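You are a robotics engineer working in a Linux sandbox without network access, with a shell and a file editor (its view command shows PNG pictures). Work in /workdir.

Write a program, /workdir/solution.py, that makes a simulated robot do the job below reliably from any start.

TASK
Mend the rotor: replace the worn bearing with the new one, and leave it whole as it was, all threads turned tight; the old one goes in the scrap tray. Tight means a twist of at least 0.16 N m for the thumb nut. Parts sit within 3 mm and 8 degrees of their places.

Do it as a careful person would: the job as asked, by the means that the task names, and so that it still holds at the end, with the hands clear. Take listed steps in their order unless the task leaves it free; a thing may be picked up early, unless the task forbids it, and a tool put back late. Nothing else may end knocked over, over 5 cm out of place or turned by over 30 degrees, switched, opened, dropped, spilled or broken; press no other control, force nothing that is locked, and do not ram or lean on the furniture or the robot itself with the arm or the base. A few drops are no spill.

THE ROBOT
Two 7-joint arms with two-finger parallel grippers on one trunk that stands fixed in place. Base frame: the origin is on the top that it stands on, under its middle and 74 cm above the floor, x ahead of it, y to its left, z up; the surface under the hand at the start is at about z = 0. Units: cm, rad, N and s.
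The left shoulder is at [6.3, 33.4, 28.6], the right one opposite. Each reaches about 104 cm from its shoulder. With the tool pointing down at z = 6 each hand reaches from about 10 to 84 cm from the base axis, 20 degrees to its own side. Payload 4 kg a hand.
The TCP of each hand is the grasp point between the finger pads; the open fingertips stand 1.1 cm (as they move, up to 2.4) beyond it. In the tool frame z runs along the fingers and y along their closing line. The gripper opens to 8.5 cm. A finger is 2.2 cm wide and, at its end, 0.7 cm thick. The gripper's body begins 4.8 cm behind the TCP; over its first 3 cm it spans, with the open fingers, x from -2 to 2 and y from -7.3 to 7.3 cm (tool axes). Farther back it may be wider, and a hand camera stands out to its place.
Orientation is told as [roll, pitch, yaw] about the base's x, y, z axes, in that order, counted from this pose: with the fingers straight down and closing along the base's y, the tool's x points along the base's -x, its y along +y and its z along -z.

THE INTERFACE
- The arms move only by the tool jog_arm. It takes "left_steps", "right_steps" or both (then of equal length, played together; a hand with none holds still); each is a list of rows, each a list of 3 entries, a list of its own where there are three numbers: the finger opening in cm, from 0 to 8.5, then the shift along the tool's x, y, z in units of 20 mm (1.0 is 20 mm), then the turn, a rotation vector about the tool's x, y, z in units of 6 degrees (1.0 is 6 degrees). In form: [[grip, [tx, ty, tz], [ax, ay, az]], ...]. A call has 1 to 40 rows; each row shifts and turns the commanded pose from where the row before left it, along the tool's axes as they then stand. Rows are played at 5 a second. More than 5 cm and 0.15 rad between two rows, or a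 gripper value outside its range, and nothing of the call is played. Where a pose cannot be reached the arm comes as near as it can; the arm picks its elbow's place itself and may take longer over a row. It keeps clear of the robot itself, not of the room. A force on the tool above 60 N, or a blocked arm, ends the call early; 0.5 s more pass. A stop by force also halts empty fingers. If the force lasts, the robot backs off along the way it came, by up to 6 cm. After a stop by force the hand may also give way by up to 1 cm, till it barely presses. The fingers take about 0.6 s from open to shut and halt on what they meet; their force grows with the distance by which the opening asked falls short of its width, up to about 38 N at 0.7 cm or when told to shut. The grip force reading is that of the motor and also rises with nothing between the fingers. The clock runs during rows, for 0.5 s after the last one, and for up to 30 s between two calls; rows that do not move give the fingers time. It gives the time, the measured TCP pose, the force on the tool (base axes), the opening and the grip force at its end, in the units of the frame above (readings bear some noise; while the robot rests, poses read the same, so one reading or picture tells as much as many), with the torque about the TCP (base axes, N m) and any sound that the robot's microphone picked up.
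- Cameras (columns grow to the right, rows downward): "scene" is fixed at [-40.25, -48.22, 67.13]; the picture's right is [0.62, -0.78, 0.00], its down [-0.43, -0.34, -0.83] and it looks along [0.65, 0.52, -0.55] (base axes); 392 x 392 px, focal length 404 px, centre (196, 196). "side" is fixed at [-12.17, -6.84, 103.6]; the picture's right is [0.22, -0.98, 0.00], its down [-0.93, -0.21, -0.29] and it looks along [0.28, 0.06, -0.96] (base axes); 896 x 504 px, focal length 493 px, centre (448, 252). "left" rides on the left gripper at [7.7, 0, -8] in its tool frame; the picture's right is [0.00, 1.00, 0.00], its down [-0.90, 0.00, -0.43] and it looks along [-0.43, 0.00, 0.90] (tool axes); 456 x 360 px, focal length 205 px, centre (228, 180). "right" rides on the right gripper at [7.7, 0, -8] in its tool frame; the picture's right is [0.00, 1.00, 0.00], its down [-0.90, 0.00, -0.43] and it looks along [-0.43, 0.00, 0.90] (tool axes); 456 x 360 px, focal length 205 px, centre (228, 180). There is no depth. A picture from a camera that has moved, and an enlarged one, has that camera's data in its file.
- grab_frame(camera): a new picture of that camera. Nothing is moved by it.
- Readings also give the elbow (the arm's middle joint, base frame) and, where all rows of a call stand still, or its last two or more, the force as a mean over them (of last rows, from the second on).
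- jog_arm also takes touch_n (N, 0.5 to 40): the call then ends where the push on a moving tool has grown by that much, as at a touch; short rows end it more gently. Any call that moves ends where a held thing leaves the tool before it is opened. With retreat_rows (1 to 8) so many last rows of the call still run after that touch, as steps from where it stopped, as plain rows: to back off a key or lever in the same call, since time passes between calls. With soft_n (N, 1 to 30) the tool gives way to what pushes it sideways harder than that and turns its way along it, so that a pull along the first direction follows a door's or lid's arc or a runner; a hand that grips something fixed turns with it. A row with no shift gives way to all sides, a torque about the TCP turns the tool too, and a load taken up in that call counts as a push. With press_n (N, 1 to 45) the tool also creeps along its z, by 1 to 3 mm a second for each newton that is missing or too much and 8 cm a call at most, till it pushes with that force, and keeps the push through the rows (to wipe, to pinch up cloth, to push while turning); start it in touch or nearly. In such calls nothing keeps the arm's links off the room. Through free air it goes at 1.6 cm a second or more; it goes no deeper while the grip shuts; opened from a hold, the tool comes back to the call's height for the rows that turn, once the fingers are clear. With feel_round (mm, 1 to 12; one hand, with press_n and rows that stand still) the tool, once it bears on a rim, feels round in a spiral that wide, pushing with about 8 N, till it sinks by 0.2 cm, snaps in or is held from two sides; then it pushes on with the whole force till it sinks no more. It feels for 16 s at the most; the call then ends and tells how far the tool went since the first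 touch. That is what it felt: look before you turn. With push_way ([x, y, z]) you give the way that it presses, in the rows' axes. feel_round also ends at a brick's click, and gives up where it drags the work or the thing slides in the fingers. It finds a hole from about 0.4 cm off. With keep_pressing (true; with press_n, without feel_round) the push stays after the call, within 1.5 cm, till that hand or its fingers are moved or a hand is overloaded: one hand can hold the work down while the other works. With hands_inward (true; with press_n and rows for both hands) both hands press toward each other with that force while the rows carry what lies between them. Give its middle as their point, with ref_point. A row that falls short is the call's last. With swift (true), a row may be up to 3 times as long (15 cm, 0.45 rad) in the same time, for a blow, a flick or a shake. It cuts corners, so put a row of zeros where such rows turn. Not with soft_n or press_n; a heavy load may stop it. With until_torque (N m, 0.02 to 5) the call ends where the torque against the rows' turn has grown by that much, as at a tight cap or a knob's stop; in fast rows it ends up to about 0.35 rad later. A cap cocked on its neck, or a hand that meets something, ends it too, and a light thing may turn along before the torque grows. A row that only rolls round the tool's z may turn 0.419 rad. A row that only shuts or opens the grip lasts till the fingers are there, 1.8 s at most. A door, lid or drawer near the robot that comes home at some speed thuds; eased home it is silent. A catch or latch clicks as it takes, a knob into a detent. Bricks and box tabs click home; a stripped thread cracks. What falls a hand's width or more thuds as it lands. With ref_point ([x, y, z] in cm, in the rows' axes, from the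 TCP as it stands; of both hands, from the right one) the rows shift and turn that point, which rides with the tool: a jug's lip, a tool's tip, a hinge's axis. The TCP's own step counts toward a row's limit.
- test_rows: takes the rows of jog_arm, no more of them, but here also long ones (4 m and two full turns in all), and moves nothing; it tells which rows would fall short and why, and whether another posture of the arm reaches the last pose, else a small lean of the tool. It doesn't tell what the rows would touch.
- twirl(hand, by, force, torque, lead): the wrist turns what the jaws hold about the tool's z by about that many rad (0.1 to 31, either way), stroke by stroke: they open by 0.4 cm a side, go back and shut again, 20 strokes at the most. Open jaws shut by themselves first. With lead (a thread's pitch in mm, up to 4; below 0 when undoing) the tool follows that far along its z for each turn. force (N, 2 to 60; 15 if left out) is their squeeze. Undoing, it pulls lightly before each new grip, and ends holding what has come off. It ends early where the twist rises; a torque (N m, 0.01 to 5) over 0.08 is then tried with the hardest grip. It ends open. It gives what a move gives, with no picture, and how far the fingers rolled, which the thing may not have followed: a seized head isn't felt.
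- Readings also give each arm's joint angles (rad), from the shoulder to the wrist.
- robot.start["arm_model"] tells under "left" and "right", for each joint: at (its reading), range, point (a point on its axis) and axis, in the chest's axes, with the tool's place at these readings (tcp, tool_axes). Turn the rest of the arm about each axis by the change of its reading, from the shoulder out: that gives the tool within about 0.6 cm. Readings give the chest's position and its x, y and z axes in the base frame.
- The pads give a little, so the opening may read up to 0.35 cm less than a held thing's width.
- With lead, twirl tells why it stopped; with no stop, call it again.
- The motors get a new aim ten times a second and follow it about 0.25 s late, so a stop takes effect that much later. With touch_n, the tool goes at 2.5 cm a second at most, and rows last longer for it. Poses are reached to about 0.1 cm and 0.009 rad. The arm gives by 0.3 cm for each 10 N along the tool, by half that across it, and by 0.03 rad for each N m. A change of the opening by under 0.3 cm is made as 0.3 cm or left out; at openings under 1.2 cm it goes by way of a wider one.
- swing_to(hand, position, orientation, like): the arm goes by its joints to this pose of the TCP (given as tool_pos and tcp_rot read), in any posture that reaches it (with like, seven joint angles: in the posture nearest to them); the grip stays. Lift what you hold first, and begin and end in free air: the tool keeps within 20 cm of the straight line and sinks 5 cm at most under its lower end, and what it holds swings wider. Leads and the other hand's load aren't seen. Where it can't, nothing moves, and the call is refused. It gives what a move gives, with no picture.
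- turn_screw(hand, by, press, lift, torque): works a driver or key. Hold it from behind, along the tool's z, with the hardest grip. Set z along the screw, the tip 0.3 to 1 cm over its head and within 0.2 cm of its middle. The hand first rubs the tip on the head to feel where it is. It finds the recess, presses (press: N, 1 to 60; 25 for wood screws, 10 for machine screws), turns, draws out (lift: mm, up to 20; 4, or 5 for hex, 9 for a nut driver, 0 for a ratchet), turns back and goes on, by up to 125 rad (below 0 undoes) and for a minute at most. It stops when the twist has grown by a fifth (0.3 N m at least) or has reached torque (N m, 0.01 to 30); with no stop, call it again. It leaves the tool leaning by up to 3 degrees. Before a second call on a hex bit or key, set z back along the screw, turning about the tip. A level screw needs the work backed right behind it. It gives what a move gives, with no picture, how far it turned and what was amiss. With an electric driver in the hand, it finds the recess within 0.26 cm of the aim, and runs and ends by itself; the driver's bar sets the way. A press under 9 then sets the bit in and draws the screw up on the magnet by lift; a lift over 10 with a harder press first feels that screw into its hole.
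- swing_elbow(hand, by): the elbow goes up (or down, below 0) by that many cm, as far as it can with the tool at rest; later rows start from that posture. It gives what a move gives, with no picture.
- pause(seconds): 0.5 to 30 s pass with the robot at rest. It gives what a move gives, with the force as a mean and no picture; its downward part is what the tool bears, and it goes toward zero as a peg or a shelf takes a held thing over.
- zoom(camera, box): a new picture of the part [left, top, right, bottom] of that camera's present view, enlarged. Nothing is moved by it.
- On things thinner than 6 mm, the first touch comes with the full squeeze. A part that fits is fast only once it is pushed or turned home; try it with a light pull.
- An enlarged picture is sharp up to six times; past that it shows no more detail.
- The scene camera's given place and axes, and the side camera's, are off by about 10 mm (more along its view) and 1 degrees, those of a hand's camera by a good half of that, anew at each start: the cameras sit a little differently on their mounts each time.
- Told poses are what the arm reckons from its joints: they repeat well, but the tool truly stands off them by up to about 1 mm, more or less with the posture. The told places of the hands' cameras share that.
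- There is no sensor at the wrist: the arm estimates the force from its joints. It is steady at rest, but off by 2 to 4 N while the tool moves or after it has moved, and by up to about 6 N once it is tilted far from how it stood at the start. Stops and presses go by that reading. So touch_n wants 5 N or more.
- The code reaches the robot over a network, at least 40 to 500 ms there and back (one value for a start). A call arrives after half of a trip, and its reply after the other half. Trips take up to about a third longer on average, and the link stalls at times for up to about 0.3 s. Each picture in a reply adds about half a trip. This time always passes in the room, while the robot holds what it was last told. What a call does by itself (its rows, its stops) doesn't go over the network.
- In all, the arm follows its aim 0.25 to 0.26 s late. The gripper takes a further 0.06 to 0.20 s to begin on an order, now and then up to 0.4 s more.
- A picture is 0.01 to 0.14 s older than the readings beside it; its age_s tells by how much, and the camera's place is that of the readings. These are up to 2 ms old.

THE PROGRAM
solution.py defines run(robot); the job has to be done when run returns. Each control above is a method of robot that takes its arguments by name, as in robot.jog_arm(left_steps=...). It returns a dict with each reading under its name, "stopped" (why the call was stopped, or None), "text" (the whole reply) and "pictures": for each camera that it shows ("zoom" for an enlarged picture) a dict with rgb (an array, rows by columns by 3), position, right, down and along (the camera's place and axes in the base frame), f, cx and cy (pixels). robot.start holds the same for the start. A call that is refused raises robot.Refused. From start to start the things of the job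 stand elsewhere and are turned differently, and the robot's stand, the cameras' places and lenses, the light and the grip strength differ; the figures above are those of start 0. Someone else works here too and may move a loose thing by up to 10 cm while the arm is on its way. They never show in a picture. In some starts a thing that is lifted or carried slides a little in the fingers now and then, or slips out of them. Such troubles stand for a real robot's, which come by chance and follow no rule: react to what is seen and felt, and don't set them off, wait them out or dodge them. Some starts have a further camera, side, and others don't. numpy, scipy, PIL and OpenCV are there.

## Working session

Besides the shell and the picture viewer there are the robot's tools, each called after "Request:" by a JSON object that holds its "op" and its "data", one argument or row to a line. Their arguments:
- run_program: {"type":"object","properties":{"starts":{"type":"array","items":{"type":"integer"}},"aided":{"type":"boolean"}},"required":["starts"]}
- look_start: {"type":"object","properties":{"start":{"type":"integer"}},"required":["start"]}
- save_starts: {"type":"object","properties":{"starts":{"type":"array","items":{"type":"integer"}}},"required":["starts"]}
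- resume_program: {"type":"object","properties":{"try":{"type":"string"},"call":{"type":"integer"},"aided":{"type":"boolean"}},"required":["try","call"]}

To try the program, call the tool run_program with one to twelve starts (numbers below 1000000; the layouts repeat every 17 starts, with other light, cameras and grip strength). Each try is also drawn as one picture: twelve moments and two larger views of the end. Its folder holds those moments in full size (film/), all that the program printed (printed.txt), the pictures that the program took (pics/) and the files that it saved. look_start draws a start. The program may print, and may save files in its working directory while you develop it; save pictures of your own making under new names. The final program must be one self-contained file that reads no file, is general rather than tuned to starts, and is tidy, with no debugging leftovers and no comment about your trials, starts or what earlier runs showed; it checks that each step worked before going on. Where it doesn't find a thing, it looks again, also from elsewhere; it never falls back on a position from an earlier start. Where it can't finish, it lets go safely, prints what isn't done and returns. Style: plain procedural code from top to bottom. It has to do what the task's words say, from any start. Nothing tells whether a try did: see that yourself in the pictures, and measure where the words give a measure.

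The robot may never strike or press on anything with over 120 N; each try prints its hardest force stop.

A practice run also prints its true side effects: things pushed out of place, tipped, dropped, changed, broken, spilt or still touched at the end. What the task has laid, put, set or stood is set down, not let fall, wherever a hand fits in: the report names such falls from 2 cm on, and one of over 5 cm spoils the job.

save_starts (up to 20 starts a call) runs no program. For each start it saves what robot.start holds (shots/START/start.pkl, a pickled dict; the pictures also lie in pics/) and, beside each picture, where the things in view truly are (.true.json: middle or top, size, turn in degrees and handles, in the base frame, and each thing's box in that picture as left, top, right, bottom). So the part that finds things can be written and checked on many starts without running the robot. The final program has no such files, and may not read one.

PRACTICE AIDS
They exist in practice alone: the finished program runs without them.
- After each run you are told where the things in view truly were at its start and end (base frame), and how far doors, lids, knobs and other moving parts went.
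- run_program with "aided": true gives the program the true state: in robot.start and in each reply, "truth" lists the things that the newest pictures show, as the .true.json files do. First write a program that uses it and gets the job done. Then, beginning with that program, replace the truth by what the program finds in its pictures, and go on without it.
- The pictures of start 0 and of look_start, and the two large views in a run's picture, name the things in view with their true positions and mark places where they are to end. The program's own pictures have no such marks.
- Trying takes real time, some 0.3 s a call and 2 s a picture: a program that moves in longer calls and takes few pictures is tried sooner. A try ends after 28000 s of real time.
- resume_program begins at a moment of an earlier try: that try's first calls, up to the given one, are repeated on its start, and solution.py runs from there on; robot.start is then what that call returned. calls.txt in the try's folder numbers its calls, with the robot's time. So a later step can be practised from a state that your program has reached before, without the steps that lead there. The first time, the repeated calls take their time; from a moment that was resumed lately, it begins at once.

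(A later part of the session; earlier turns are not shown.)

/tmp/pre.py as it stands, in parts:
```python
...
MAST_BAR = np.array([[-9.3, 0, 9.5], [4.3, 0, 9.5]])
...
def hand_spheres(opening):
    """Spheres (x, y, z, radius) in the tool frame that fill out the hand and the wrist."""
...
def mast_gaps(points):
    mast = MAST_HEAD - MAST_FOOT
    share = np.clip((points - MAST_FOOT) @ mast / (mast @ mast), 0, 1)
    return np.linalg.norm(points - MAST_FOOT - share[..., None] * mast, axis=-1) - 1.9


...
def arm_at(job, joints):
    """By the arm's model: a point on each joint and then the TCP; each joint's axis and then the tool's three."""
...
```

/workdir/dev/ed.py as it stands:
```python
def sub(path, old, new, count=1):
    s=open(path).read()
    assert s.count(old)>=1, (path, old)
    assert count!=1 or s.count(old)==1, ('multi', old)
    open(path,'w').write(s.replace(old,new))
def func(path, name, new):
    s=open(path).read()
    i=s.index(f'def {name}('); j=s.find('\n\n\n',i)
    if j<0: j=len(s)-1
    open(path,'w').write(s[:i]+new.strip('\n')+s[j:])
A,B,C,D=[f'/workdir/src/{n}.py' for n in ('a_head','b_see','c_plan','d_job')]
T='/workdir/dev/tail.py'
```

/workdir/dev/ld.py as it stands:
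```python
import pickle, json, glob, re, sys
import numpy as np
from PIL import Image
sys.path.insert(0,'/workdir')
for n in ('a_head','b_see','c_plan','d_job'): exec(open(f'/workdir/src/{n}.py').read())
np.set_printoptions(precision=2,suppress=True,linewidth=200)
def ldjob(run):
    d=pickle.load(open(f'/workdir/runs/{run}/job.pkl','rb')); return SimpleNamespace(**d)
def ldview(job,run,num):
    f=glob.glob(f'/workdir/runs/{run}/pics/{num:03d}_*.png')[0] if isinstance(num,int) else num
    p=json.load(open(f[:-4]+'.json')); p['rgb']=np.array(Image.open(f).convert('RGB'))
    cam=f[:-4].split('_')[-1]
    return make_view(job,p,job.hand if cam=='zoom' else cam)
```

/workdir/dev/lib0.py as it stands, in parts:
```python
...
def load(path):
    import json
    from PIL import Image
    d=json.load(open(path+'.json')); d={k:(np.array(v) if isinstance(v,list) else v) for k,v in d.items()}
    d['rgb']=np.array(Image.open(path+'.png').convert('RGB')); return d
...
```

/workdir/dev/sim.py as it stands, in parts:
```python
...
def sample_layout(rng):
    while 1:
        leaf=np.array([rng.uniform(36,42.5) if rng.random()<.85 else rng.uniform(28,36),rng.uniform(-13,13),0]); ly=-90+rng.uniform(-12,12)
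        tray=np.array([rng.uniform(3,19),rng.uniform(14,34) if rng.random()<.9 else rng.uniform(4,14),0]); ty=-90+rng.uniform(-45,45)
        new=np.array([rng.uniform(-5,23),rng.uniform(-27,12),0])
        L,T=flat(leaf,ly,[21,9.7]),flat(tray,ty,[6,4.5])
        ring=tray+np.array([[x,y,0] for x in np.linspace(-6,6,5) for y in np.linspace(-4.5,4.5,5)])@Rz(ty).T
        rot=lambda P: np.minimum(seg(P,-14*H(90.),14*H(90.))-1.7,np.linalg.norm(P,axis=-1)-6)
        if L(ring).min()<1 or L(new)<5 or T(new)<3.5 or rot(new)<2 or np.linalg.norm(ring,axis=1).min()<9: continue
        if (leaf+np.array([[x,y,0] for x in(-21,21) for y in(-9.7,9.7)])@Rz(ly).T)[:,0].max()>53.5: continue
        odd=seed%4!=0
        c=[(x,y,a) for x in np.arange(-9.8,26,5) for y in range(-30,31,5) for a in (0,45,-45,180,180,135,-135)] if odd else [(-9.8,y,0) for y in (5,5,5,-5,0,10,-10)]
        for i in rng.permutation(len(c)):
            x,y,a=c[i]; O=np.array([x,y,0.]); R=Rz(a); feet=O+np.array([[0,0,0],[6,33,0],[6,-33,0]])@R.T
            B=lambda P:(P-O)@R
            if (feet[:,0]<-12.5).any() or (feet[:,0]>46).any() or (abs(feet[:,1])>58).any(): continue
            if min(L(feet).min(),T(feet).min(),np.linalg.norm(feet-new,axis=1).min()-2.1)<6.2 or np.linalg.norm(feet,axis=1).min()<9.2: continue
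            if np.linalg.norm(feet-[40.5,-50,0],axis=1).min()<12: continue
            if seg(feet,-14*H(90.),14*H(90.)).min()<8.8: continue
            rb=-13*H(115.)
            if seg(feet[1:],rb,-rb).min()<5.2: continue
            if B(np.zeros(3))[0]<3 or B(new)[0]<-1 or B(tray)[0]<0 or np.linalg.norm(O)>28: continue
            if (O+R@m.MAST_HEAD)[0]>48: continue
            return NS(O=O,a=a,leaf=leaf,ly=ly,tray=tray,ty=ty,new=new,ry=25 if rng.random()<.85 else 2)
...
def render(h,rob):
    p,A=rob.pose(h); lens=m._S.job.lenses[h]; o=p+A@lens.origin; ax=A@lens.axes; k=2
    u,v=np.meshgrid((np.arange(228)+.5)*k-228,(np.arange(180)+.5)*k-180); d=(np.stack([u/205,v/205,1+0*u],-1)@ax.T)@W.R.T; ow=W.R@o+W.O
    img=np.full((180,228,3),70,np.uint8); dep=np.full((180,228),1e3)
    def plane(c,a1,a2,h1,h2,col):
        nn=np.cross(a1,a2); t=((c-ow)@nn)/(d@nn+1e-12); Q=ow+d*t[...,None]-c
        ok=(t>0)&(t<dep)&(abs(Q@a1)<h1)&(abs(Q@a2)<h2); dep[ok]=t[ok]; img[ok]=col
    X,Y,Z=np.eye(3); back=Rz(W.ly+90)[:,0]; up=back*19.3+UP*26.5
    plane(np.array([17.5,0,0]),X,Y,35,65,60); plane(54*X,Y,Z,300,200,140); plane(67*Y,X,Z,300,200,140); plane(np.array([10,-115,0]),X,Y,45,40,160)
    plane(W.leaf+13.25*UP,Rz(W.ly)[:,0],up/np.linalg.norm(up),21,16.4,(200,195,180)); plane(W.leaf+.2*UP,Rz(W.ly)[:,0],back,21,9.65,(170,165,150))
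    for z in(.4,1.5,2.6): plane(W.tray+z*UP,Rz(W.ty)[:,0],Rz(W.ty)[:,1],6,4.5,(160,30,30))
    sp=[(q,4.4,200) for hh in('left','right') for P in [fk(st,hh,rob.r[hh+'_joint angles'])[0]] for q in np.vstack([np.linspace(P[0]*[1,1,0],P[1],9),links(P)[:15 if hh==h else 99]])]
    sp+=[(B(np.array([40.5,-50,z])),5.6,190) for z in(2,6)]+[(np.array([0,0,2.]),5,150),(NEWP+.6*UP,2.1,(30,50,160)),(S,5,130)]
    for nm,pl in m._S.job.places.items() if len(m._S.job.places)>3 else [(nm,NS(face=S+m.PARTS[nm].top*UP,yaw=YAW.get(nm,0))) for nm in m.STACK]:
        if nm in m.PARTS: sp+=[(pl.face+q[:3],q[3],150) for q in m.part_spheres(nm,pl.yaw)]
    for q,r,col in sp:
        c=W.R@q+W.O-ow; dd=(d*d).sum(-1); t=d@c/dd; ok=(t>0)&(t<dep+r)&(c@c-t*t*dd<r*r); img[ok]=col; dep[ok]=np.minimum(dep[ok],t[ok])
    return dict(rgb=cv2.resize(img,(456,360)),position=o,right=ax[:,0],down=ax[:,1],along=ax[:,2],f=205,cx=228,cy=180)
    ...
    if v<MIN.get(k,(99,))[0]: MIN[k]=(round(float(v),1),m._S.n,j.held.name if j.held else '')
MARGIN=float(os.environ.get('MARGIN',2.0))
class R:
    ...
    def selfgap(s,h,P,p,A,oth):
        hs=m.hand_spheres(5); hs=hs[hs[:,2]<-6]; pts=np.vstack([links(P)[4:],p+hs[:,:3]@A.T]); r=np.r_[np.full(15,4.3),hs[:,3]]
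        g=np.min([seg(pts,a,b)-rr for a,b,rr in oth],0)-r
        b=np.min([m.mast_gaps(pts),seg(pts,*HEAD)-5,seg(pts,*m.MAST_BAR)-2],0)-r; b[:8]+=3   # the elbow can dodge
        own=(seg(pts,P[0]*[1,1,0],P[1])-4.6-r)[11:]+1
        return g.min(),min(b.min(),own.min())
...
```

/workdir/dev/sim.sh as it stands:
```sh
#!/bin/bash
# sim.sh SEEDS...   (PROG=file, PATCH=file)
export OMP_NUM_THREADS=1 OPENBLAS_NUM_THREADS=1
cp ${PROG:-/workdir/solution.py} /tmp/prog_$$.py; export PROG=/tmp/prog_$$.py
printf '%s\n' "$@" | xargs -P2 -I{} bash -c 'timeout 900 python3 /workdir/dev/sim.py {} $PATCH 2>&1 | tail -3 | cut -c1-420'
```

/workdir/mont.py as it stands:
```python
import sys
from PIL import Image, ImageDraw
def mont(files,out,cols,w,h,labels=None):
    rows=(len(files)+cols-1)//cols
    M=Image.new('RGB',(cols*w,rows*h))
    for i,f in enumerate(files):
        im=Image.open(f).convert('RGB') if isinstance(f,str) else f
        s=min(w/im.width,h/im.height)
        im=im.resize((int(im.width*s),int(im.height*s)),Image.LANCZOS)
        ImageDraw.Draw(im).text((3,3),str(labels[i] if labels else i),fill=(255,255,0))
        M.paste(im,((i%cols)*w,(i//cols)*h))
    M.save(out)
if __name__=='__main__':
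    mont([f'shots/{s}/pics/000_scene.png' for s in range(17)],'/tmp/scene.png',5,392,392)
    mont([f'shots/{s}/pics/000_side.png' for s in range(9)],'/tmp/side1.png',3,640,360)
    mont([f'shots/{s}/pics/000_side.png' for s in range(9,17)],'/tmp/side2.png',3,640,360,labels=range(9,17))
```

View /tmp/a.png

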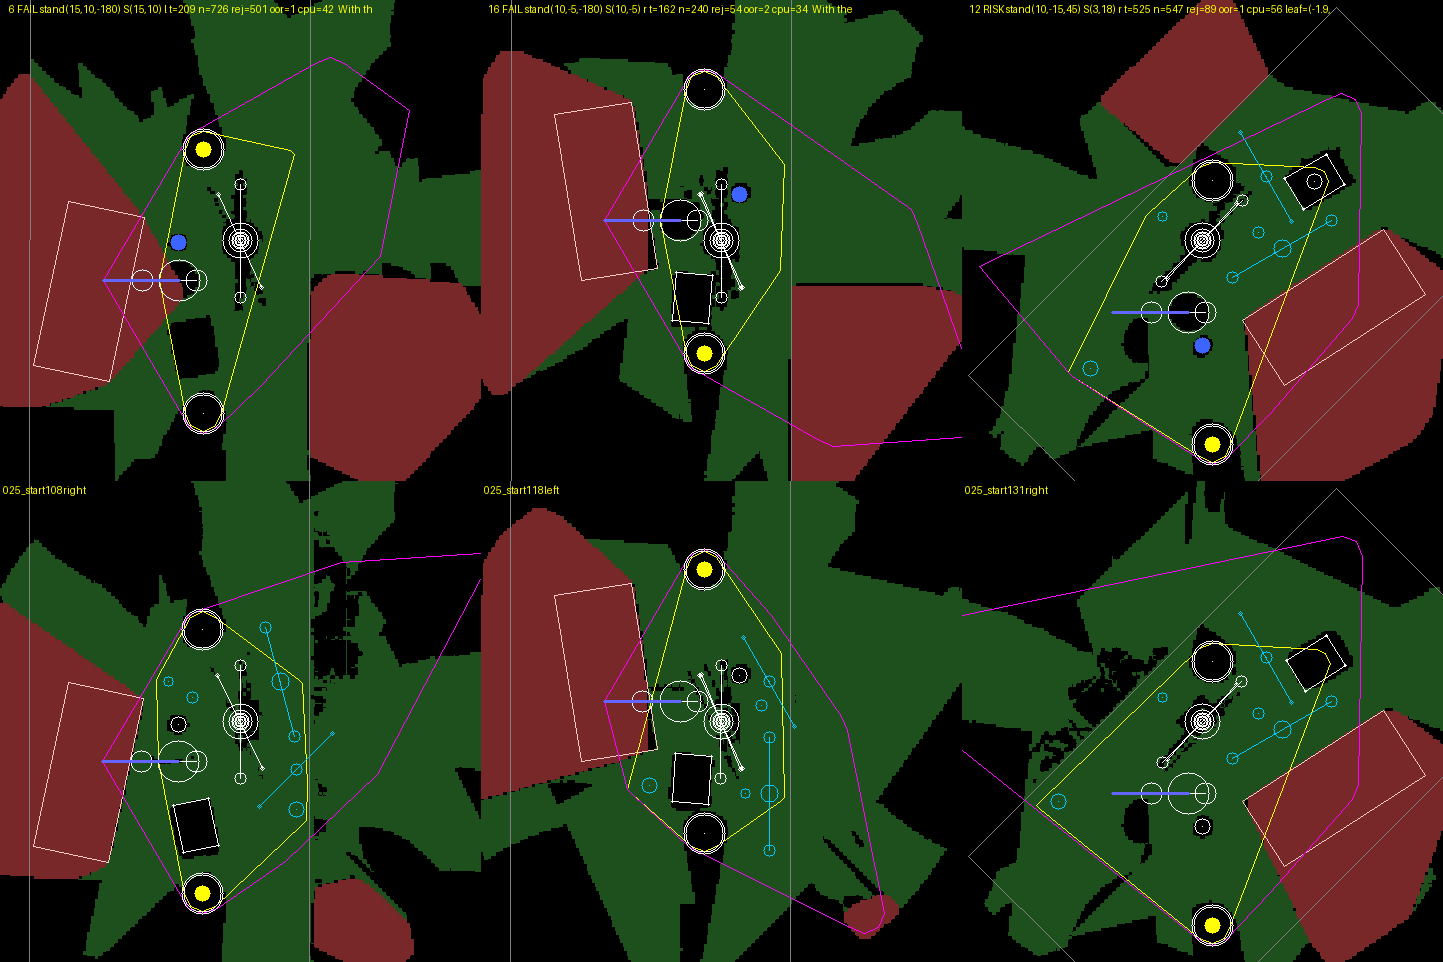

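```bash
cd /tmp/sim; for s in 6 16; do echo == $s; grep -n "change_hands" $s/log.txt; n=$(grep -n "change_hands" $s/log.txt | tail -1 | cut -d: -f1); sed -n "$((n-3)),\$p" $s/log.txt | awk '{k=$0; sub(/^ *[0-9.]* #[0-9]* */,"",k); if(k!=p)print; p=k}' | cut -c1-230 | head -22; done; grep -v "test:" 3/log.txt | grep -n "#32[0-9]\|#33[0-3]" | cut -c1-250;  grep -v "test:" 12/log.txt | grep -n "#34[3-9]" | cut -c1-250
```

```text
== 6
3:   0.0 #0    change_hands(right)
103: 160.4 #184  change_hands(left)
 160.4 #184      approach(<hold rinse arm t0 a0 s180>, [-10.8  26.    2. ], [495.], [rinse arm]) -> 495.00 q=[ 1.44  0.42  0.12  1.71 -0.06  1.02  0.71]
 160.4 #184      feel_table([-16.88  27.2    2.  ]) -> None 
 160.4 #184    choose_spot(<hold rinse arm t0 a0 s180>) -> False None
 160.4 #184  change_hands(left)
 160.4 #184    stand_aside()
 165.6 #186         !! jog_arm ['out of reach (row 12: other arm)']
 171.1 #187  survey()
 171.8 #189       test: (row 3: other arm)
 171.8 #191       test: (row 4: other arm)
 171.8 #192       test: (row 3: other arm)
 171.8 #194       test: (row 4: other arm)
 171.8 #197       test: (row 5: other arm)
 171.8 #198       test: (row 3: other arm)
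 171.8 #199       test: (row 4: other arm)
 171.8 #200       test: (row 3: other arm)
 171.8 #201       test: (row 4: other arm)
 171.8 #202       test: (row 6: other arm)
 171.8 #203       test: (row 4: other arm)
 171.8 #205       test: (row 3: other arm)
 171.8 #206       test: (row 4: other arm)
 171.8 #207       test: (row 5: other arm)
 171.8 #208       test: (row 4: other arm)
== 16
3:   0.0 #0    change_hands(left)
126: 150.2 #201  change_hands(right)
 150.2 #201           test: (row 9: body)
 150.2 #201      approach(<hold slide ring t0 a0 s0>, [-3.8  9.   0.8], <(24,)>, [slide ring]) -> None q=[ 1.44  0.31 -0.02  1.88  0.01  0.95 -0.16]
 150.2 #201    choose_spot(<hold slide ring t0 a0 s0>) -> False None
 150.2 #201  change_hands(right)
 150.2 #201    stand_aside()
 155.6 #203         !! jog_arm ['out of reach (row 9: other arm)']
 161.3 #204       !! jog_arm ['out of reach (row 1: other arm)']
 161.3 #204  survey()
 162.0 #206       test: (row 0: other arm)
 162.0 #207       test: (row 7: other arm)
 162.0 #208       test: (row 8: other arm)
 162.0 #209       test: (row 7: other arm)
 162.0 #210       test: (row 0: other arm)
 162.0 #212       test: (row 7: other arm)
 162.0 #213       test: (row 0: other arm)
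 162.0 #215       test: (row 7: other arm)
 162.0 #216       test: (row 0: other arm)
 162.0 #217       test: (row 8: other arm)
 162.0 #218       test: (row 0: other arm)
 162.0 #219       test: (row 7: other arm)
 162.0 #220       test: (row 0: other arm)
 162.0 #223       test: (row 7: other arm)
177: 271.2 #320             elbow [22.5, 14.1, 62.4] -> [14.9, 11.7, 63.8] dp [0. 0. 0.] dt 2.0 [ 0.88  0.65 -0.53  1.55  0.46  0.56 -0.19] [ 1.2   0.58  0.    1.56 -0.17  0.52  0.31] []
178: 274.5 #322             elbow [20.8, 16.6, 64.4] -> [13.6, 14.3, 65.5] dp [0. 0. 0.] dt 2.0 [ 0.86  0.56 -0.51  1.79 -0.27  0.34  0.85] [ 1.21  0.5   0.    1.8  -0.89  0.47  1.38] []
179: 276.5 #324        approach(<hold worn bearing t-40 a0 s0>, [ 10.5 -24.9   4.7], <(24,)>, [rotor], 3.20) -> 240.00 q=[ 0.9   0.78 -0.47  1.91 -1.32  0.23  2.19]
180: 279.6 #327        grip(<hold worn bearing t-40 a0 s0>) -> True p=[ 10.89 -24.22   6.03] F=[0. 0. 0.] M=[0.  0.  0.3] w=4.2 g=30.0 
181: 285.7 #328    scrap()
182: 285.7 #328      locate(scrap tray, [[ 16.9 -10.1   2.6]])
183: 289.7 #332           elbow [31.1, 19.6, 59.6] -> [10.0, 19.3, 68.2] dp [0. 0. 0.] dt 2.0 [ 0.53  0.76 -1.39  1.66 -2.32 -1.02  2.97] [ 1.32  0.35  0.02  1.69 -0.28  0.82  0.74] []
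186: 326.0 #344        approach(<hold new bearing t-40 a0 s0>, [ 3.5 -8.3  1.2], <(24,)>, [new bearing], 3.20) -> 165.00 q=[ 0.65  0.72 -0.24  2.47 -1.03  0.54  3.05]
187: 329.1 #348        grip(<hold new bearing t-40 a0 s0>) -> True p=[ 4.26 -8.5   2.53] F=[0. 0. 0.] M=[0.  0.  0.3] w=4.2 g=30.0 
188: 331.0 #349    mount()
```

```bash
cd /workdir; export OMP_NUM_THREADS=1; cat > /tmp/cal.py <<'E'
exec(open('/workdir/dev/ld.py').read())
def seg(P,a,b):
    d=b-a; s=np.clip((P-a)@d/max(d@d,1e-9),0,1); return np.linalg.norm(P-a-s[...,None]*d,axis=-1)
def links(P): return np.vstack([np.linspace(P[1],P[3],9),np.linspace(P[3],P[5],7)[1:],np.linspace(P[5],P[5]+(P[7]-P[5])*.62,5)[1:]])
st=pickle.load(open('/workdir/shots/0/start.pkl','rb'))
def fk(h,q): return arm_at(SimpleNamespace(robot=SimpleNamespace(start=st),hand=h),q)
HEAD=(np.array([-19,-7,90.]),np.array([-19,7,90.]))
for r in sorted(glob.glob('/workdir/runs/02[45]*'),key=lambda r:int(r.split('start')[1])%17):
    job=ldjob(r.split('/')[-1]); h=job.hand; o='left' if h=='right' else 'right'; P=fk(o,job.reply[o+'_joint angles'])[0]
    oth=[(P[0]*[1,1,0],P[1],4.6),(P[1],P[3],4.5),(P[3],P[5],4.3),(P[5],P[7],4.0)]
    Q=np.unique([[float(v) for v in x.split()] for x in re.findall(r'q=\[([^\]]*)\]',open(r+'/log.txt').read())],axis=0); res=[]
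    for q in Q:
        P,L=fk(h,q); p,A=P[7],L[7:].T
        hs=hand_spheres(5); hs=hs[hs[:,2]<-6]; pts=np.vstack([links(P)[4:],p+hs[:,:3]@A.T]); rr=np.r_[np.full(15,4.3),hs[:,3]]
        g=np.min([seg(pts,a,b)-x for a,b,x in oth],0)-rr
        b=np.min([mast_gaps(pts),seg(pts,*HEAD)-5,seg(pts,*MAST_BAR)-2],0)-rr
        own=(seg(pts,P[0]*[1,1,0],P[1])-4.6-rr)[11:]
        res.append([g.min(),b[:8].min(),b[8:].min(),own.min()])
    print(int(r.split('start')[1])%17,r[-12:],'other, mast-upper, mast-lower, own',np.min(res,0))
E
python3 /tmp/cal.py; grep -h -A3 "test:.*other" runs/024_start95/log.txt | grep -v test: | cut -c1-200 | head -12; grep -h "test:.*other" runs/024_start95/log.txt | cut -c1-100 | sed -n '1p;10p;30p'; grep -h -B3 -A1 "test:" runs/024_start105/log.txt | cut -c1-170 | head -50
```

```text
0 024_start102 other, mast-upper, mast-lower, own [ 5.18 12.16  3.92  6.21]
1 024_start103 other, mast-upper, mast-lower, own [ 7.8  11.09  3.69 12.89]
2 024_start104 other, mast-upper, mast-lower, own [ 7.66 11.95  3.64  6.82]
3 025_start122 other, mast-upper, mast-lower, own [ 1.84  5.34  2.89 11.3 ]
3 024_start105 other, mast-upper, mast-lower, own [ 1.49  4.06  2.89 12.48]
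4 025_start106 other, mast-upper, mast-lower, own [ 4.15 13.89  4.18  6.62]
5 025_start107 other, mast-upper, mast-lower, own [3.96 7.6  3.83 7.08]
6 025_start108 other, mast-upper, mast-lower, own [ 5.44  3.36  4.78 10.03]
7 025_start109 other, mast-upper, mast-lower, own [ 8.25 12.64  2.85 17.66]
8 025_start110 other, mast-upper, mast-lower, own [6.51 7.26 4.43 5.22]
9 /024_start94 other, mast-upper, mast-lower, own [ 2.64 11.04  7.   19.45]
9 025_start111 other, mast-upper, mast-lower, own [ 3.26 11.12  7.37 19.45]
10 /024_start95 other, mast-upper, mast-lower, own [ 4.94  4.92  3.12 21.95]
11 /024_start96 other, mast-upper, mast-lower, own [3.58 7.35 4.   7.07]
12 025_start114 other, mast-upper, mast-lower, own [ 0.76  3.04  1.38 11.94]
12 /024_start97 other, mast-upper, mast-lower, own [ 1.7   4.58  1.79 11.63]
12 025_start131 other, mast-upper, mast-lower, own [ 0.72  3.54  1.79 11.63]
13 /024_start98 other, mast-upper, mast-lower, own [6.86 5.44 2.74 8.26]
13 025_start132 other, mast-upper, mast-lower, own [ 6.81 13.81  2.76 10.09]
13 025_start115 other, mast-upper, mast-lower, own [6.4  6.65 2.15 6.52]
14 /024_start99 other, mast-upper, mast-lower, own [ 7.81 13.18  4.01  8.59]
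15 024_start100 other, mast-upper, mast-lower, own [5.15 2.86 3.4  9.34]
16 025_start118 other, mast-upper, mast-lower, own [ 3.75  3.34  4.02 18.4 ]
16 024_start101 other, mast-upper, mast-lower, own [ 3.74  3.34  4.1  17.64]
  14.7 #65     find_face(<view right>, thumb nut, [10.12  4.75 13.9 ], 1.50) -> [10.02  4.69 13.9 ] 
  14.7 #65     fit_camera([1]) -> None 
  20.6 #71     find_face(<view right>, thumb nut, [10.02  4.69 13.9 ], 1.50) -> [ 9.46  4.75 13.9 ] 
   6.2 #4         test: (row 1: the arm would meet the other arm; short by 2.1 cm and 0.017 rad; ano
   6.2 #13        test: (row 1: the arm would meet the other arm; short by 6.0 cm and 0.035 rad; ano
   6.2 #33        test: (row 1: the arm would meet the other arm; short by 5.4 cm and 0.0 rad; anoth
  29.1 #22     approach(<hold thumb nut t-30 a0 s0>, [ 10.38 -24.95  16.9 ], [34.23 19.23 49.23  4.23 64.23], [rotor], 0) -> None q=[ 1.54  0.5   0.01  1.03  0.    1.62 -
  29.1 #22     approach(<hold thumb nut t-40 a0 s0>, [ 10.38 -24.95  16.9 ], [34.23 19.23 49.23  4.23 64.23], [rotor], 0) -> None q=[ 1.54  0.5   0.01  1.03  0.    1.62 -
  29.1 #22     approach(<hold thumb nut t0 a0 s0>, [ 10.38 -24.95  16.9 ], [ -85.77 -100.77  -70.77 -115.77  -55.77], [rotor], 0) -> None q=[ 1.54  0.5   0.01  1.03  0.  
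  29.1 #23          test: (row 6: the arm would meet the robot's body; short by 0.4 cm and 0.0 rad; no clear posture reaches the last po
  34.9 #26          !! jog_arm ["left hand out of reach, approached as far as the arm can: row 2 (row 2: the arm would meet the robot's body; short by 0.3 cm and 0.017 ra
--
  73.4 #56     update_map() -> None 
  73.4 #57       approach(<hold wash arm t-18 a3.6 s0>, [ 10.39 -24.94   7.3 ], [-45.], [rotor]) -> -45.00 q=[ 1.69 -0.08  0.    2.28  0.48  0.65 -1.05]
  73.4 #57     choose_hold(wash arm, <place [ 10.39 -24.94   7.3 ] -45.0>, [rotor]) -> <hold wash arm t-18 a3.6 s0> 
  73.4 #58            test: (row 7: the arm would meet the robot's body; short by 4.3 cm and 0.0 rad; no clear posture reaches the last po
  73.4 #59            test: (row 8: the arm would meet the robot's body; short by 3.9 cm and 0.0 rad; no clear posture reaches the last po
  73.4 #60            test: (row 7: the arm would meet the robot's body; short by 4.3 cm and 0.0 rad; no clear posture reaches the last po
  73.4 #60       approach(<hold rinse arm t-30 a0 s202>, [ 10.39 -24.94  12.1 ], [182.5], [rotor]) -> None q=[ 1.69 -0.08  0.    2.28  0.48  0.65 -1.05]
  78.4 #65            test: (row 6: the arm would meet the robot's body; short by 4.1 cm and 0.0 rad; no clear posture reaches the last po
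  78.4 #66            test: (row 6: the arm would meet the robot's body; short by 4.1 cm and 0.0 rad; no clear posture reaches the last po
  78.4 #67            test: (row 6: the arm would meet the robot's body; short by 4.1 cm and 0.0 rad; no clear posture reaches the last po
  78.4 #67       approach(<hold rinse arm t-30 a0 s202>, [ 10.39 -24.94  12.1 ], [182.5], [rotor]) -> None q=[ 1.62  0.14 -0.    1.9   0.21  0.69 -0.45]
--
  78.4 #72       approach(<hold new bearing t-40 a0 s0>, [ 10.39 -24.94   4.7 ], <(24,)>, [rotor]) -> 240.00 q=[ 1.62  0.14 -0.    1.9   0.21  0.69 -0.45]
  78.4 #72     choose_hold(new bearing, <place [ 10.39 -24.94   4.7 ] 0.0>, [rotor]) -> <hold new bearing t-40 a0 s0> 
  78.4 #73       approach(<hold thumb nut t-30 a0 s0>, [ 10.39 -24.94  13.9 ], [-175.67 -155.67], [rotor]) -> -175.67 q=[ 1.62  0.14 -0.    1.9   0.21  0.69 -0.45]
  78.4 #75          test: (row 10: the arm would meet the robot's body; short by 0.0 cm and 0.052 rad; no clear posture reaches the last
  78.4 #77       approach(<hold thumb nut t-40 a0 s0>, [ 10.39 -24.94  13.9 ], [-165.67 -145.67 -125.67], [rotor]) -> -125.67 q=[ 1.62  0.14 -0.    1.9   0.21  0.69 -0.45
  78.4 #79          test: (row 15: the arm would meet the robot's body; short by 0.1 cm and 0.122 rad; no clear posture reaches the last
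  78.4 #81     choose_strokes() -> None <hold thumb nut t-40 a0 s0> [-175.67 -105.67]
--
 166.5 #153        lower(2.65) -> -0.53 p=[-21.05 -20.31   2.12] F=[0.4 1.4 0.9] M=[-0.25  0.07  0.18] w=0.0 g=24.0 
 168.6 #154      feel_table([-21.69 -20.13   2.  ]) -> False 
 173.0 #157      approach(<hold rinse arm t-40 a0 s202>, [ 10.39 -24.94  12.1 ], [182.5], [rotor], 99) -> 182.50 q=[ 1.11  0.91 -0.09  1.04 -0.59  1.49  2.06]
 173.0 #158           test: (row 11: the arm would meet the other arm; short by 5.7 cm and 0.0 rad; no clear posture reaches the last pose
 173.0 #159           test: (row 12: the arm would meet the other arm; short by 6.0 cm and 0.0 rad; no clear posture reaches the last pose
 173.0 #160           test: (row 10: the arm would meet the other arm; short by 5.8 cm and 0.0 rad; no clear posture reaches the last pose
 173.0 #160      approach(<hold rinse arm t-40 a0 s202>, [ 30.39 -48.94   2.  ], [307.], [rinse arm]) -> None q=[ 1.11  0.91 -0.09  1.04 -0.59  1.49  2.06]
```

```bash
cd /workdir; awk '{k=$0; sub(/^ *[0-9.]* #[0-9]* */,"",k); k=substr(k,1,40); if(k!=p)print; p=k}' runs/024_start95/log.txt | cut -c1-220 | head -30; grep -c "" runs/024_start95/log.txt; for r in runs/025_start107 runs/025_start118; do grep "test:" $r/log.txt | cut -c1-90 | sed -n '1p;$p'; done; python3 - <<'E'
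import sys; sys.path.insert(0,'/workdir')
from mont import mont
from PIL import Image
import glob
f=sorted(glob.glob('/workdir/runs/024_start95/film/*')); print(f[:3])
mont([Image.open(x) for x in f[:3]],'/tmp/a.png',3,640,400)
E
```

```text
   0.0 #0    hand_cost(left) -> 53.90 
   0.0 #0    hand_cost(right) -> 46.33 
   0.0 #0    change_hands(right)
   0.0 #0      stand_aside()
   5.1 #2           !! jog_arm ['left hand out of reach, approached as far as the arm can: row 15 (row 15: the arm would meet the other arm; short by 2.3 cm and 0.052 rad)']
   5.1 #2    survey()
   6.2 #4         test: (row 1: the arm would meet the other arm; short by 2.1 cm and 0.017 rad; another posture of the arm reaches th
   6.2 #27        test: (row 2: the arm would meet the other arm; short by 4.3 cm and 0.122 rad; no clear posture reaches the last pos
   6.2 #28        test: (row 1: the arm would meet the other arm; short by 1.8 cm and 0.017 rad; another posture of the arm reaches th
   6.2 #37        test: (row 2: the arm would meet the other arm; short by 6.5 cm and 0.401 rad; another posture of the arm reaches th
   6.2 #38        test: (row 3: the arm would meet the other arm; short by 6.2 cm and 0.332 rad; another posture of the arm reaches th
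   6.2 #39        test: (row 2: the arm would meet the other arm; short by 4.8 cm and 0.384 rad; another posture of the arm reaches th
   6.2 #40        test: (row 1: the arm would meet the other arm; short by 3.6 cm and 0.244 rad; another posture of the arm reaches th
   6.2 #41        test: (row 2: the arm would meet the other arm; short by 1.4 cm and 0.122 rad; another posture of the arm reaches th
   6.2 #42        test: (row 1: the arm would meet the other arm; short by 2.3 cm and 0.244 rad; another posture of the arm reaches th
   6.2 #46        test: (row 2: the arm would meet the other arm; short by 6.4 cm and 0.401 rad; another posture of the arm reaches th
   6.2 #47        test: (row 3: the arm would meet the other arm; short by 6.1 cm and 0.332 rad; another posture of the arm reaches th
   6.2 #48        test: (row 2: the arm would meet the other arm; short by 5.4 cm and 0.384 rad; another posture of the arm reaches th
   6.2 #49        test: (row 1: the arm would meet the other arm; short by 3.3 cm and 0.244 rad; another posture of the arm reaches th
   6.2 #50        test: (row 2: the arm would meet the other arm; short by 1.0 cm and 0.087 rad; another posture of the arm reaches th
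   6.2 #51        test: (row 1: the arm would meet the other arm; short by 2.6 cm and 0.244 rad; another posture of the arm reaches th
   6.2 #53        test: (row 2: the arm would meet the other arm; short by 0.4 cm and 0.035 rad; another posture of the arm reaches th
   6.2 #54        test: (row 1: the arm would meet the other arm; short by 3.4 cm and 0.244 rad; another posture of the arm reaches th
  14.7 #65     find_face(<view right>, thumb nut, [10.12  4.75 13.9 ], 1.50) -> [10.02  4.69 13.9 ] 
  14.7 #65     fit_camera([1]) -> None 
  20.6 #71     find_face(<view right>, thumb nut, [10.02  4.69 13.9 ], 1.50) -> [ 9.46  4.75 13.9 ] 
  20.6 #71     fit_camera([2]) -> None 
  20.6 #71     update_map() -> None 
  23.8 #74     approach(<hold thumb nut t0 a0 s0>, [ 9.75  4.87 16.9 ], [-36.34 -51.34 -21.34 -66.34  -6.34], [rotor], 0) -> -21.34 q=[ 1.62  0.33  0.19  1.92 -0.08  0.9  -1.75]
  23.8 #75     find_face(<view right>, thumb nut, [ 9.75  4.87 13.9 ], 1.00) -> [ 9.74  4.82 13.9 ] 
485
 353.6 #205               test: (row 1: the arm would meet the other arm; short by 0.6 cm 
 397.2 #232           test: (row 3: the arm would meet the other arm; short by 4.8 cm and 
   7.4 #4         test: (row 1: the arm would meet the other arm; short by 4.0 cm and 0.01
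   7.4 #20        test: (row 1: the arm would meet the other arm; short by 11.9 cm and 0.0
['/workdir/runs/024_start95/film/00_0s.png', '/workdir/runs/024_start95/film/01_32s.png', '/workdir/runs/024_start95/film/02_55s.png']
```

```bash
cd /workdir; python3 - <<'E'
import sys; sys.path.insert(0,'/workdir/dev')
from ed import *
P='/workdir/dev/sim.py'
sub(P,"plane(54*X,Y,Z,300,200,140); plane(67*Y,X,Z,300,200,140)","plane(54*X+100*Z,Y,Z,300,100,140); plane(67*Y+100*Z,X,Z,300,100,140)")
sub(P,"sp=[(q,4.4,200) for hh","sp=[(q,4.4,200 if q[2]<45 or seed%5==1 and seed>17 else 85) for hh")
sub(P,"(np.array([0,0,2.]),5,150)","(np.array([0,0,2.]),5,80)")
sub(P,"os.environ.get('MARGIN',2.0)","os.environ.get('MARGIN',1.0)")
sub(P,"b[:8]+=3 ","b[:8]+=2 ")
E
time PROG=/tmp/pre.py dev/sim.sh 3 6 12 16 $(seq 17 36) | sort -n
```

```text
   3 RISK stand(10,25,-45) S(11,-25) l t=524 n=595 rej=146 oor=0 cpu=67 wall=(0.3, 314, 'worn bearing') room=(-6.4, 318, 'worn bearing') 
   6 ok   stand(15,10,-180) S(15,10) r t=509 n=478 rej=3 oor=0 cpu=22  
  12 RISK stand(10,-15,45) S(3,18) r t=534 n=497 rej=24 oor=1 cpu=47 leaf=(0.9, 329, '') room=(0.3, 436, 'rinse arm') 
  16 ok   stand(10,-5,-180) S(10,-5) l t=505 n=500 rej=36 oor=0 cpu=30  
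  17 ok   stand(-10,5,0) S(10,-5) l t=450 n=417 rej=3 oor=0 cpu=22  
  18 ok   stand(20,0,180) S(20,0) l t=446 n=418 rej=0 oor=0 cpu=19  
  19 FAIL stand(-10,-10,0) S(10,10) l t=194 n=292 rej=96 oor=1 cpu=27  With the right hand there is no room to lay down the rinse arm. | With the left hand the nut isn't where it seemed to be. | Stopped: neither hand can do the job. | 
  20 ok   stand(-10,5,0) S(10,-5) l t=430 n=383 rej=0 oor=0 cpu=18  
  21 ok   stand(-10,-5,0) S(10,5) r t=463 n=405 rej=2 oor=0 cpu=21  
  22 ok   stand(-10,-5,0) S(10,5) r t=472 n=448 rej=3 oor=0 cpu=24  
  23 ok   stand(-10,0,0) S(10,0) l t=474 n=426 rej=0 oor=0 cpu=23  
  24 ok   stand(-10,-10,0) S(10,10) r t=452 n=446 rej=12 oor=0 cpu=20  
  25 ok   stand(20,10,180) S(20,10) r t=524 n=472 rej=4 oor=0 cpu=22  
  26 ok   stand(-10,-10,0) S(10,10) r t=425 n=398 rej=6 oor=0 cpu=19  
  27 ok   stand(20,10,180) S(20,10) r t=510 n=460 rej=0 oor=0 cpu=21  
  28 ok   stand(-10,-10,0) S(10,10) r t=419 n=392 rej=6 oor=0 cpu=17  
  29 ok   stand(15,5,180) S(15,5) r t=434 n=406 rej=0 oor=0 cpu=18  
  30 ok   stand(-10,10,0) S(10,-10) l t=430 n=390 rej=0 oor=0 cpu=18  
  31 RISK stand(-10,-5,0) S(10,5) r t=465 n=449 rej=27 oor=0 cpu=29 room=(0.5, 225, 'wash arm') 
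  32 ok   stand(-10,10,0) S(10,-10) l t=418 n=382 rej=2 oor=0 cpu=17  
  33 ok   stand(20,10,180) S(20,10) r t=520 n=484 rej=13 oor=0 cpu=28  
  34 ok   stand(-10,10,0) S(10,-10) l t=472 n=418 rej=0 oor=0 cpu=26  
  35 ok   stand(25,-5,180) S(25,-5) l t=487 n=457 rej=0 oor=0 cpu=21  
  36 ok   stand(-10,-5,0) S(10,5) r t=436 n=399 rej=0 oor=0 cpu=18  
real	5m4.499s
user	9m50.172s
sys	0m5.845s
```

```bash
cd /workdir; python3 - <<'E'
import sys; sys.path.insert(0,'/workdir/dev')
from ed import *
P='/workdir/dev/sim.py'
sub(P,"for a in (0,45,-45,180,180,135,-135)] if odd","for a in ((0,45,-45,180,180,135,-135) if seed<37 else {1:(180,),2:(45,-45),3:(0,) if seed%12==3 else (45,-45,135,-135)}[seed%4])] if odd")
E
(PROG=/tmp/pre.py dev/sim.sh $(seq 37 156) > /tmp/sim_pre.txt 2>&1 &) ; sleep 570; sort -n /tmp/sim_pre.txt
```

```text
  37 ok   stand(20,-15,180) S(20,-15) l t=454 n=428 rej=0 oor=0 cpu=20  
  38 ok   stand(10,25,-45) S(10,-25) l t=554 n=471 rej=0 oor=0 cpu=47  
  39 ok   stand(-10,0,0) S(10,0) r t=454 n=407 rej=12 oor=0 cpu=20  
  40 ok   stand(-10,5,0) S(10,-5) l t=482 n=466 rej=11 oor=1 cpu=33  
  41 ok   stand(25,-5,180) S(25,-5) l t=448 n=422 rej=0 oor=0 cpu=21  
  42 RISK stand(10,25,-45) S(10,-25) l t=526 n=587 rej=137 oor=2 cpu=70 leaf=(-1.7, 285, 'slide ring') 
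  43 ok   stand(15,-5,135) S(14,7) r t=525 n=466 rej=0 oor=0 cpu=22  
  44 ok   stand(-10,5,0) S(10,-5) l t=414 n=387 rej=0 oor=0 cpu=19  
  45 ok   stand(20,0,180) S(20,0) r t=444 n=416 rej=0 oor=0 cpu=28  
  46 ok   stand(10,25,-45) S(10,-25) l t=549 n=570 rej=99 oor=0 cpu=78  
  47 RISK stand(10,25,-45) S(10,-25) l t=563 n=582 rej=91 oor=0 cpu=88 room=(0.3, 36, '') 
  48 ok   stand(-10,-10,0) S(10,10) r t=411 n=387 rej=0 oor=0 cpu=15  
  49 FAIL stand(15,-15,180) S(15,-15) l t=343 n=313 rej=0 oor=0 cpu=17  Stopped: the hand can't get at the worn bearing. | 
  50 ok   stand(10,25,-45) S(10,-25) l t=577 n=550 rej=61 oor=0 cpu=60  
  51 FAIL stand(-10,-5,0) S(10,5) l t=304 n=376 rej=44 oor=2 cpu=45  With the right hand there is no room to lay down the slide ring. | With the left hand the nut isn't where it seemed to be. | Stopped: neither hand can do the job. | 
  52 FAIL stand(-10,-10,0) S(10,10) l t=218 n=542 rej=293 oor=1 cpu=44  With the right hand there is no room to lay down the wash arm. | With the left hand the nut can't be seen from enough sides. | Stopped: neither hand can do the job. | 
  53 ok   stand(20,15,180) S(20,15) r t=488 n=440 rej=0 oor=0 cpu=19  
  54 ok   stand(10,25,-45) S(10,-25) l t=529 n=605 rej=120 oor=0 cpu=77  
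  55 ok   stand(25,10,-135) S(25,-11) l t=494 n=452 rej=0 oor=0 cpu=32  
  56 ok   stand(-10,0,0) S(10,0) l t=472 n=408 rej=0 oor=0 cpu=20  
  57 ok   stand(20,0,180) S(20,0) l t=436 n=412 rej=0 oor=0 cpu=18  
  58 RISK stand(10,25,-45) S(10,-25) l t=537 n=517 rej=57 oor=0 cpu=58 room=(0.5, 196, '') 
  59 ok   stand(20,0,135) S(14,14) r t=486 n=439 rej=0 oor=0 cpu=19  
  60 ok   stand(-10,-5,0) S(10,5) r t=378 n=356 rej=0 oor=0 cpu=17  
  61 ok   stand(20,5,180) S(20,5) r t=493 n=457 rej=11 oor=0 cpu=23  
  62 ok   stand(10,25,-45) S(10,-25) l t=552 n=549 rej=95 oor=2 cpu=54  
  63 ok   stand(-10,5,0) S(10,-5) l t=452 n=420 rej=0 oor=0 cpu=20  
  64 ok   stand(-10,-5,0) S(10,5) r t=412 n=374 rej=0 oor=0 cpu=17  
  65 ok   stand(20,5,180) S(20,5) r t=459 n=417 rej=0 oor=0 cpu=18  
  66 ok   stand(10,25,-45) S(10,-25) l t=566 n=543 rej=66 oor=1 cpu=48  
  67 ok   stand(20,-10,135) S(21,7) r t=475 n=437 rej=11 oor=0 cpu=18  
  68 ok   stand(-10,5,0) S(10,-5) l t=419 n=386 rej=0 oor=0 cpu=17  
```

```bash
cd /workdir; export OMP_NUM_THREADS=1; python3 dev/simshow.py 19 51 52 49 42 43; for s in 19 51 52; do echo == $s; grep "choose_hold\|choose_spot\|feel_t\|choose_str" /tmp/sim/$s/log.txt | cut -c1-150 | head -40;  grep "test:" /tmp/sim/$s/log.txt | head -60 | sed 's/^ *[0-9.]* #[0-9]* *//; s/[0-9]\+/N/g' | sort | uniq -c; done; tail -22 /tmp/sim/49/log.txt | head -14 | cut -c1-200
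```

```text
== 19
  49.1 #54     choose_hold(wash arm, <place [ 9.8 10.   7.3] -90.0>, [rotor]) -> <hold wash arm t0 a3.8 s180> 
  49.1 #55     choose_hold(rinse arm, <place [ 9.8 10.  12.1] -65.0>, [rotor]) -> <hold rinse arm t0 a0 s180> 
  49.1 #56     choose_hold(slide ring, <place [ 9.8 10.  10.1] 0.0>, [rotor]) -> <hold slide ring t0 a0 s0> 
  49.1 #57     choose_hold(spacer, <place [ 9.8 10.   9.3] 0.0>, [rotor]) -> <hold spacer t0 a0 s0> 
  49.1 #58     choose_hold(worn bearing, <place [ 9.8 10.   4.7] 0.0>, [rotor]) -> <hold worn bearing t-30 a0 s0> 
  49.1 #59     choose_hold(new bearing, <place [ 9.8 10.   4.7] 0.0>, [rotor]) -> <hold new bearing t-30 a0 s0> 
  49.1 #63     choose_strokes() -> None <hold thumb nut t0 a0 s0> [-25.04 194.96]
  51.5 #67       feel_table([30.45 -1.85  2.6 ]) -> None 
  52.9 #71       feel_table([ 30.45 -11.85   2.6 ]) -> None 
  70.7 #87       feel_table([-28.97 -19.34   2.6 ]) -> False 
  87.6 #106      feel_table([-16.97 -15.34   2.6 ]) -> False 
 102.6 #118      feel_table([-14.97 -15.34   2.6 ]) -> False 
 117.8 #130      feel_table([-14.97  23.34   2.6 ]) -> False 
 132.7 #142      feel_table([ 26.45 -15.85   2.6 ]) -> True 
 139.6 #148    choose_spot(<hold wash arm t0 a3.8 s180>) -> True <place [ 19.8 -14.    2.6] 75.0>
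 151.9 #159      feel_table([-10.28  23.2    2.  ]) -> False 
 156.3 #164      feel_table([ 32.68 -23.82   2.  ]) -> None 
 170.5 #176      feel_table([-12.28 -13.2    2.  ]) -> False 
 177.4 #182      feel_table([ 34.68 -29.82   2.  ]) -> None 
 178.8 #186      feel_table([ 38.68 -25.82   2.  ]) -> None 
 180.2 #190      feel_table([ 44.68 -29.82   2.  ]) -> None 
 181.6 #194      feel_table([ 40.68 -33.82   2.  ]) -> None 
 183.0 #198      feel_table([ 50.68 -31.82   2.  ]) -> None 
 183.0 #198    choose_spot(<hold rinse arm t0 a0 s180>) -> False None
      6 test: (row N: body)
     39 test: (row N: joint at its end)
     15 test: (row N: other arm)
== 51
  49.6 #55     choose_hold(wash arm, <place [9.8 5.  7.3] -90.0>, [rotor]) -> <hold wash arm t0 a-3.8 s180> 
  49.6 #56     choose_hold(rinse arm, <place [ 9.8  5.  12.1] -65.0>, [rotor]) -> <hold rinse arm t0 a0 s180> 
  49.6 #57     choose_hold(slide ring, <place [ 9.8  5.  10.1] 0.0>, [rotor]) -> <hold slide ring t0 a0 s0> 
  49.6 #58     choose_hold(spacer, <place [9.8 5.  9.3] 0.0>, [rotor]) -> <hold spacer t0 a0 s0> 
  49.6 #59     choose_hold(worn bearing, <place [9.8 5.  4.7] 0.0>, [rotor]) -> <hold worn bearing t-30 a0 s0> 
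  49.6 #60     choose_hold(new bearing, <place [9.8 5.  4.7] 0.0>, [rotor]) -> <hold new bearing t-30 a0 s0> 
  49.6 #64     choose_strokes() -> None <hold thumb nut t0 a0 s0> [-25.7 194.3]
  51.8 #68     choose_spot(<hold wash arm t0 a-3.8 s180>) -> True <place [19.8 15.   2.6] 285.0>
  62.3 #78       feel_table([-10.28  24.2    2.  ]) -> False 
  77.8 #100      feel_table([-10.28  16.2    2.  ]) -> False 
  94.7 #115      feel_table([-28.28 -26.2    2.  ]) -> False 
 114.8 #129      feel_table([-26.28 -20.2    2.  ]) -> False 
 134.3 #143      feel_table([-24.28 -20.2    2.  ]) -> False 
 153.4 #157      feel_table([-20.28 -16.2    2.  ]) -> False 
 172.3 #171      feel_table([-18.28 -16.2    2.  ]) -> False 
 189.0 #184      feel_table([-16.28 -14.2    2.  ]) -> False 
 205.5 #197      feel_table([-14.28 -14.2    2.  ]) -> False 
 222.3 #210      feel_table([-8.28 24.2   2.  ]) -> True 
 224.9 #214    choose_spot(<hold rinse arm t0 a0 s180>) -> True <place [-4.2 23.   2. ] 285.0>
 226.3 #218      feel_table([29.79 21.39  1.7 ]) -> None 
 227.7 #222      feel_table([35.79 23.39  1.7 ]) -> None 
 229.1 #226      feel_table([31.79 15.39  1.7 ]) -> None 
 230.5 #230      feel_table([ 39.79 -36.61   1.7 ]) -> None 
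 231.9 #234      feel_table([27.79 -8.61  1.7 ]) -> None 
 243.3 #245      feel_table([-12.28 -12.2    1.7 ]) -> False 
 247.4 #250      feel_table([41.79 27.39  1.7 ]) -> None 
 248.8 #254      feel_table([33.79  9.39  1.7 ]) -> None 
 250.2 #258      feel_table([ 27.79 -14.61   1.7 ]) -> None 
 261.4 #269      feel_table([-10.28 -10.2    1.7 ]) -> False 
 264.4 #273      feel_table([ 45.79 -36.61   1.7 ]) -> None 
 274.7 #283      feel_table([ -8.28 -10.2    1.7 ]) -> True 
 277.7 #287    choose_spot(<hold thumb nut t0 a0 s0>) -> True <place [-4.2 -9.   1.7] 0.0>
 279.1 #291      feel_table([30.08 21.31  0.8 ]) -> None 
 280.5 #295      feel_table([36.08 23.31  0.8 ]) -> None 
 281.9 #299      feel_table([34.08 17.31  0.8 ]) -> None 
 283.3 #303      feel_table([ 40.08 -36.69   0.8 ]) -> None 
 284.7 #307      feel_table([28.08 -8.69  0.8 ]) -> None 
 286.1 #311      feel_table([34.08 11.31  0.8 ]) -> None 
 287.5 #315      feel_table([ 28.08 -14.69   0.8 ]) -> None 
 288.9 #319      feel_table([ 46.08 -36.69   0.8 ]) -> None 
      3 test: (row N: body)
     41 test: (row N: other arm)
== 52
  48.5 #53     choose_hold(wash arm, <place [ 9.8 10.   7.3] -90.0>, [rotor]) -> <hold wash arm t0 a3.8 s180> 
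  48.5 #54     choose_hold(rinse arm, <place [ 9.8 10.  12.1] -65.0>, [rotor]) -> <hold rinse arm t0 a0 s180> 
  48.5 #55     choose_hold(slide ring, <place [ 9.8 10.  10.1] 0.0>, [rotor]) -> <hold slide ring t0 a0 s0> 
  48.5 #56     choose_hold(spacer, <place [ 9.8 10.   9.3] 0.0>, [rotor]) -> <hold spacer t0 a0 s0> 
  48.5 #57     choose_hold(worn bearing, <place [ 9.8 10.   4.7] 0.0>, [rotor]) -> <hold worn bearing t-30 a0 s0> 
  48.5 #58     choose_hold(new bearing, <place [ 9.8 10.   4.7] 0.0>, [rotor]) -> <hold new bearing t-30 a0 s0> 
  48.5 #62     choose_strokes() -> None <hold thumb nut t0 a0 s0> [-25.05 194.95]
  50.7 #66       feel_table([28.6   6.83  2.6 ]) -> None 
  52.1 #70       feel_table([30.6  14.83  2.6 ]) -> None 
  53.5 #74       feel_table([28.6   0.83  2.6 ]) -> None 
  56.3 #81       feel_table([28.6  -5.17  2.6 ]) -> None 
  57.7 #85       feel_table([32.6  20.83  2.6 ]) -> None 
  72.1 #97       feel_table([-28.97 -19.33   2.6 ]) -> False 
  89.6 #110      feel_table([-18.97 -17.33   2.6 ]) -> False 
  94.1 #115      feel_table([ 28.6  -11.17   2.6 ]) -> None 
 105.9 #126      feel_table([-16.97 -17.33   2.6 ]) -> False 
 112.4 #132      feel_table([36.6  32.83  2.6 ]) -> None 
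 126.9 #145      feel_table([-14.97 -17.33   2.6 ]) -> False 
 135.0 #154      feel_table([ 28.6  -17.17   2.6 ]) -> None 
 148.2 #166      feel_table([-14.97  23.33   2.6 ]) -> False 
 154.1 #172      feel_table([34.6  26.83  2.6 ]) -> None 
 167.3 #184      feel_table([-12.97  23.33   2.6 ]) -> False 
 173.2 #190      feel_table([ 34.6  -21.17   2.6 ]) -> None 
 174.6 #194      feel_table([ 38.6  -25.17   2.6 ]) -> None 
 177.4 #201      feel_table([42.6  30.83  2.6 ]) -> None 
 178.8 #205      feel_table([ 34.6  -29.17   2.6 ]) -> None 
 180.2 #209      feel_table([ 42.6  -29.17   2.6 ]) -> None 
 180.2 #209    choose_spot(<hold wash arm t0 a3.8 s180>) -> False None
     60 test: (row N: other arm)
 327.4 #296    scrap()
 327.4 #296      locate(scrap tray, [[  1.71 -44.53   2.6 ]])
 329.6 #300        approach(<hold worn bearing t-30 a0 s0>, [  1.71 -44.53   1.6 ], <(24,)>, []) -> None q=[ 1.14  0.63 -0.1   1.34 -0.45  0.89  1.12]
 331.2 #304        approach(<hold worn bearing t-30 a0 s0>, [  1.71 -44.53   1.6 ], <(24,)>, []) -> None q=[ 1.15  0.59 -0.08  1.26 -0.43  0.99  1.07]
 331.2 #304        approach(<hold worn bearing t-40 a0 s0>, [  1.71 -44.53   1.6 ], <(24,)>, []) -> None q=[ 1.15  0.59 -0.08  1.26 -0.43  0.99  1.07]
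 331.2 #304        approach(<hold worn bearing t0 a0 s0>, [  1.71 -44.53   1.6 ], <(24,)>, []) -> None q=[ 1.15  0.59 -0.08  1.26 -0.43  0.99  1.07]
 331.2 #304  lay_aside()
 331.2 #305      approach(<hold worn bearing t-30 a0 s0>, [23.2 17.   1.2], <(24,)>, [worn bearing]) -> 210.00 q=[ 1.15  0.59 -0.08  1.26 -0.43  0.99  1.07]
 331.2 #305    choose_spot(<hold worn bearing t-30 a0 s0>) -> True <place [23.2 17.   1.2] 0.0>
 336.1 #309    approach(<hold worn bearing t-30 a0 s0>, [23.2 17.   1.2], <(24,)>, [worn bearing], 3.30) -> 210.00 q=[ 0.35  0.61  0.14  2.28 -0.63  0.78  2.97]
 340.1 #311    lower(2.60) -> 0.00 p=[23.73 17.31  2.6 ] F=[0. 0. 0.] M=[0.  0.  0.3] w=4.2 g=30.0 
 340.8 #312    let_go() -> None Mz=0.0 worn bearing: 
 342.7 #313    end lay_aside -> True 
 342.7 #313  END real 17 cpu 17
```

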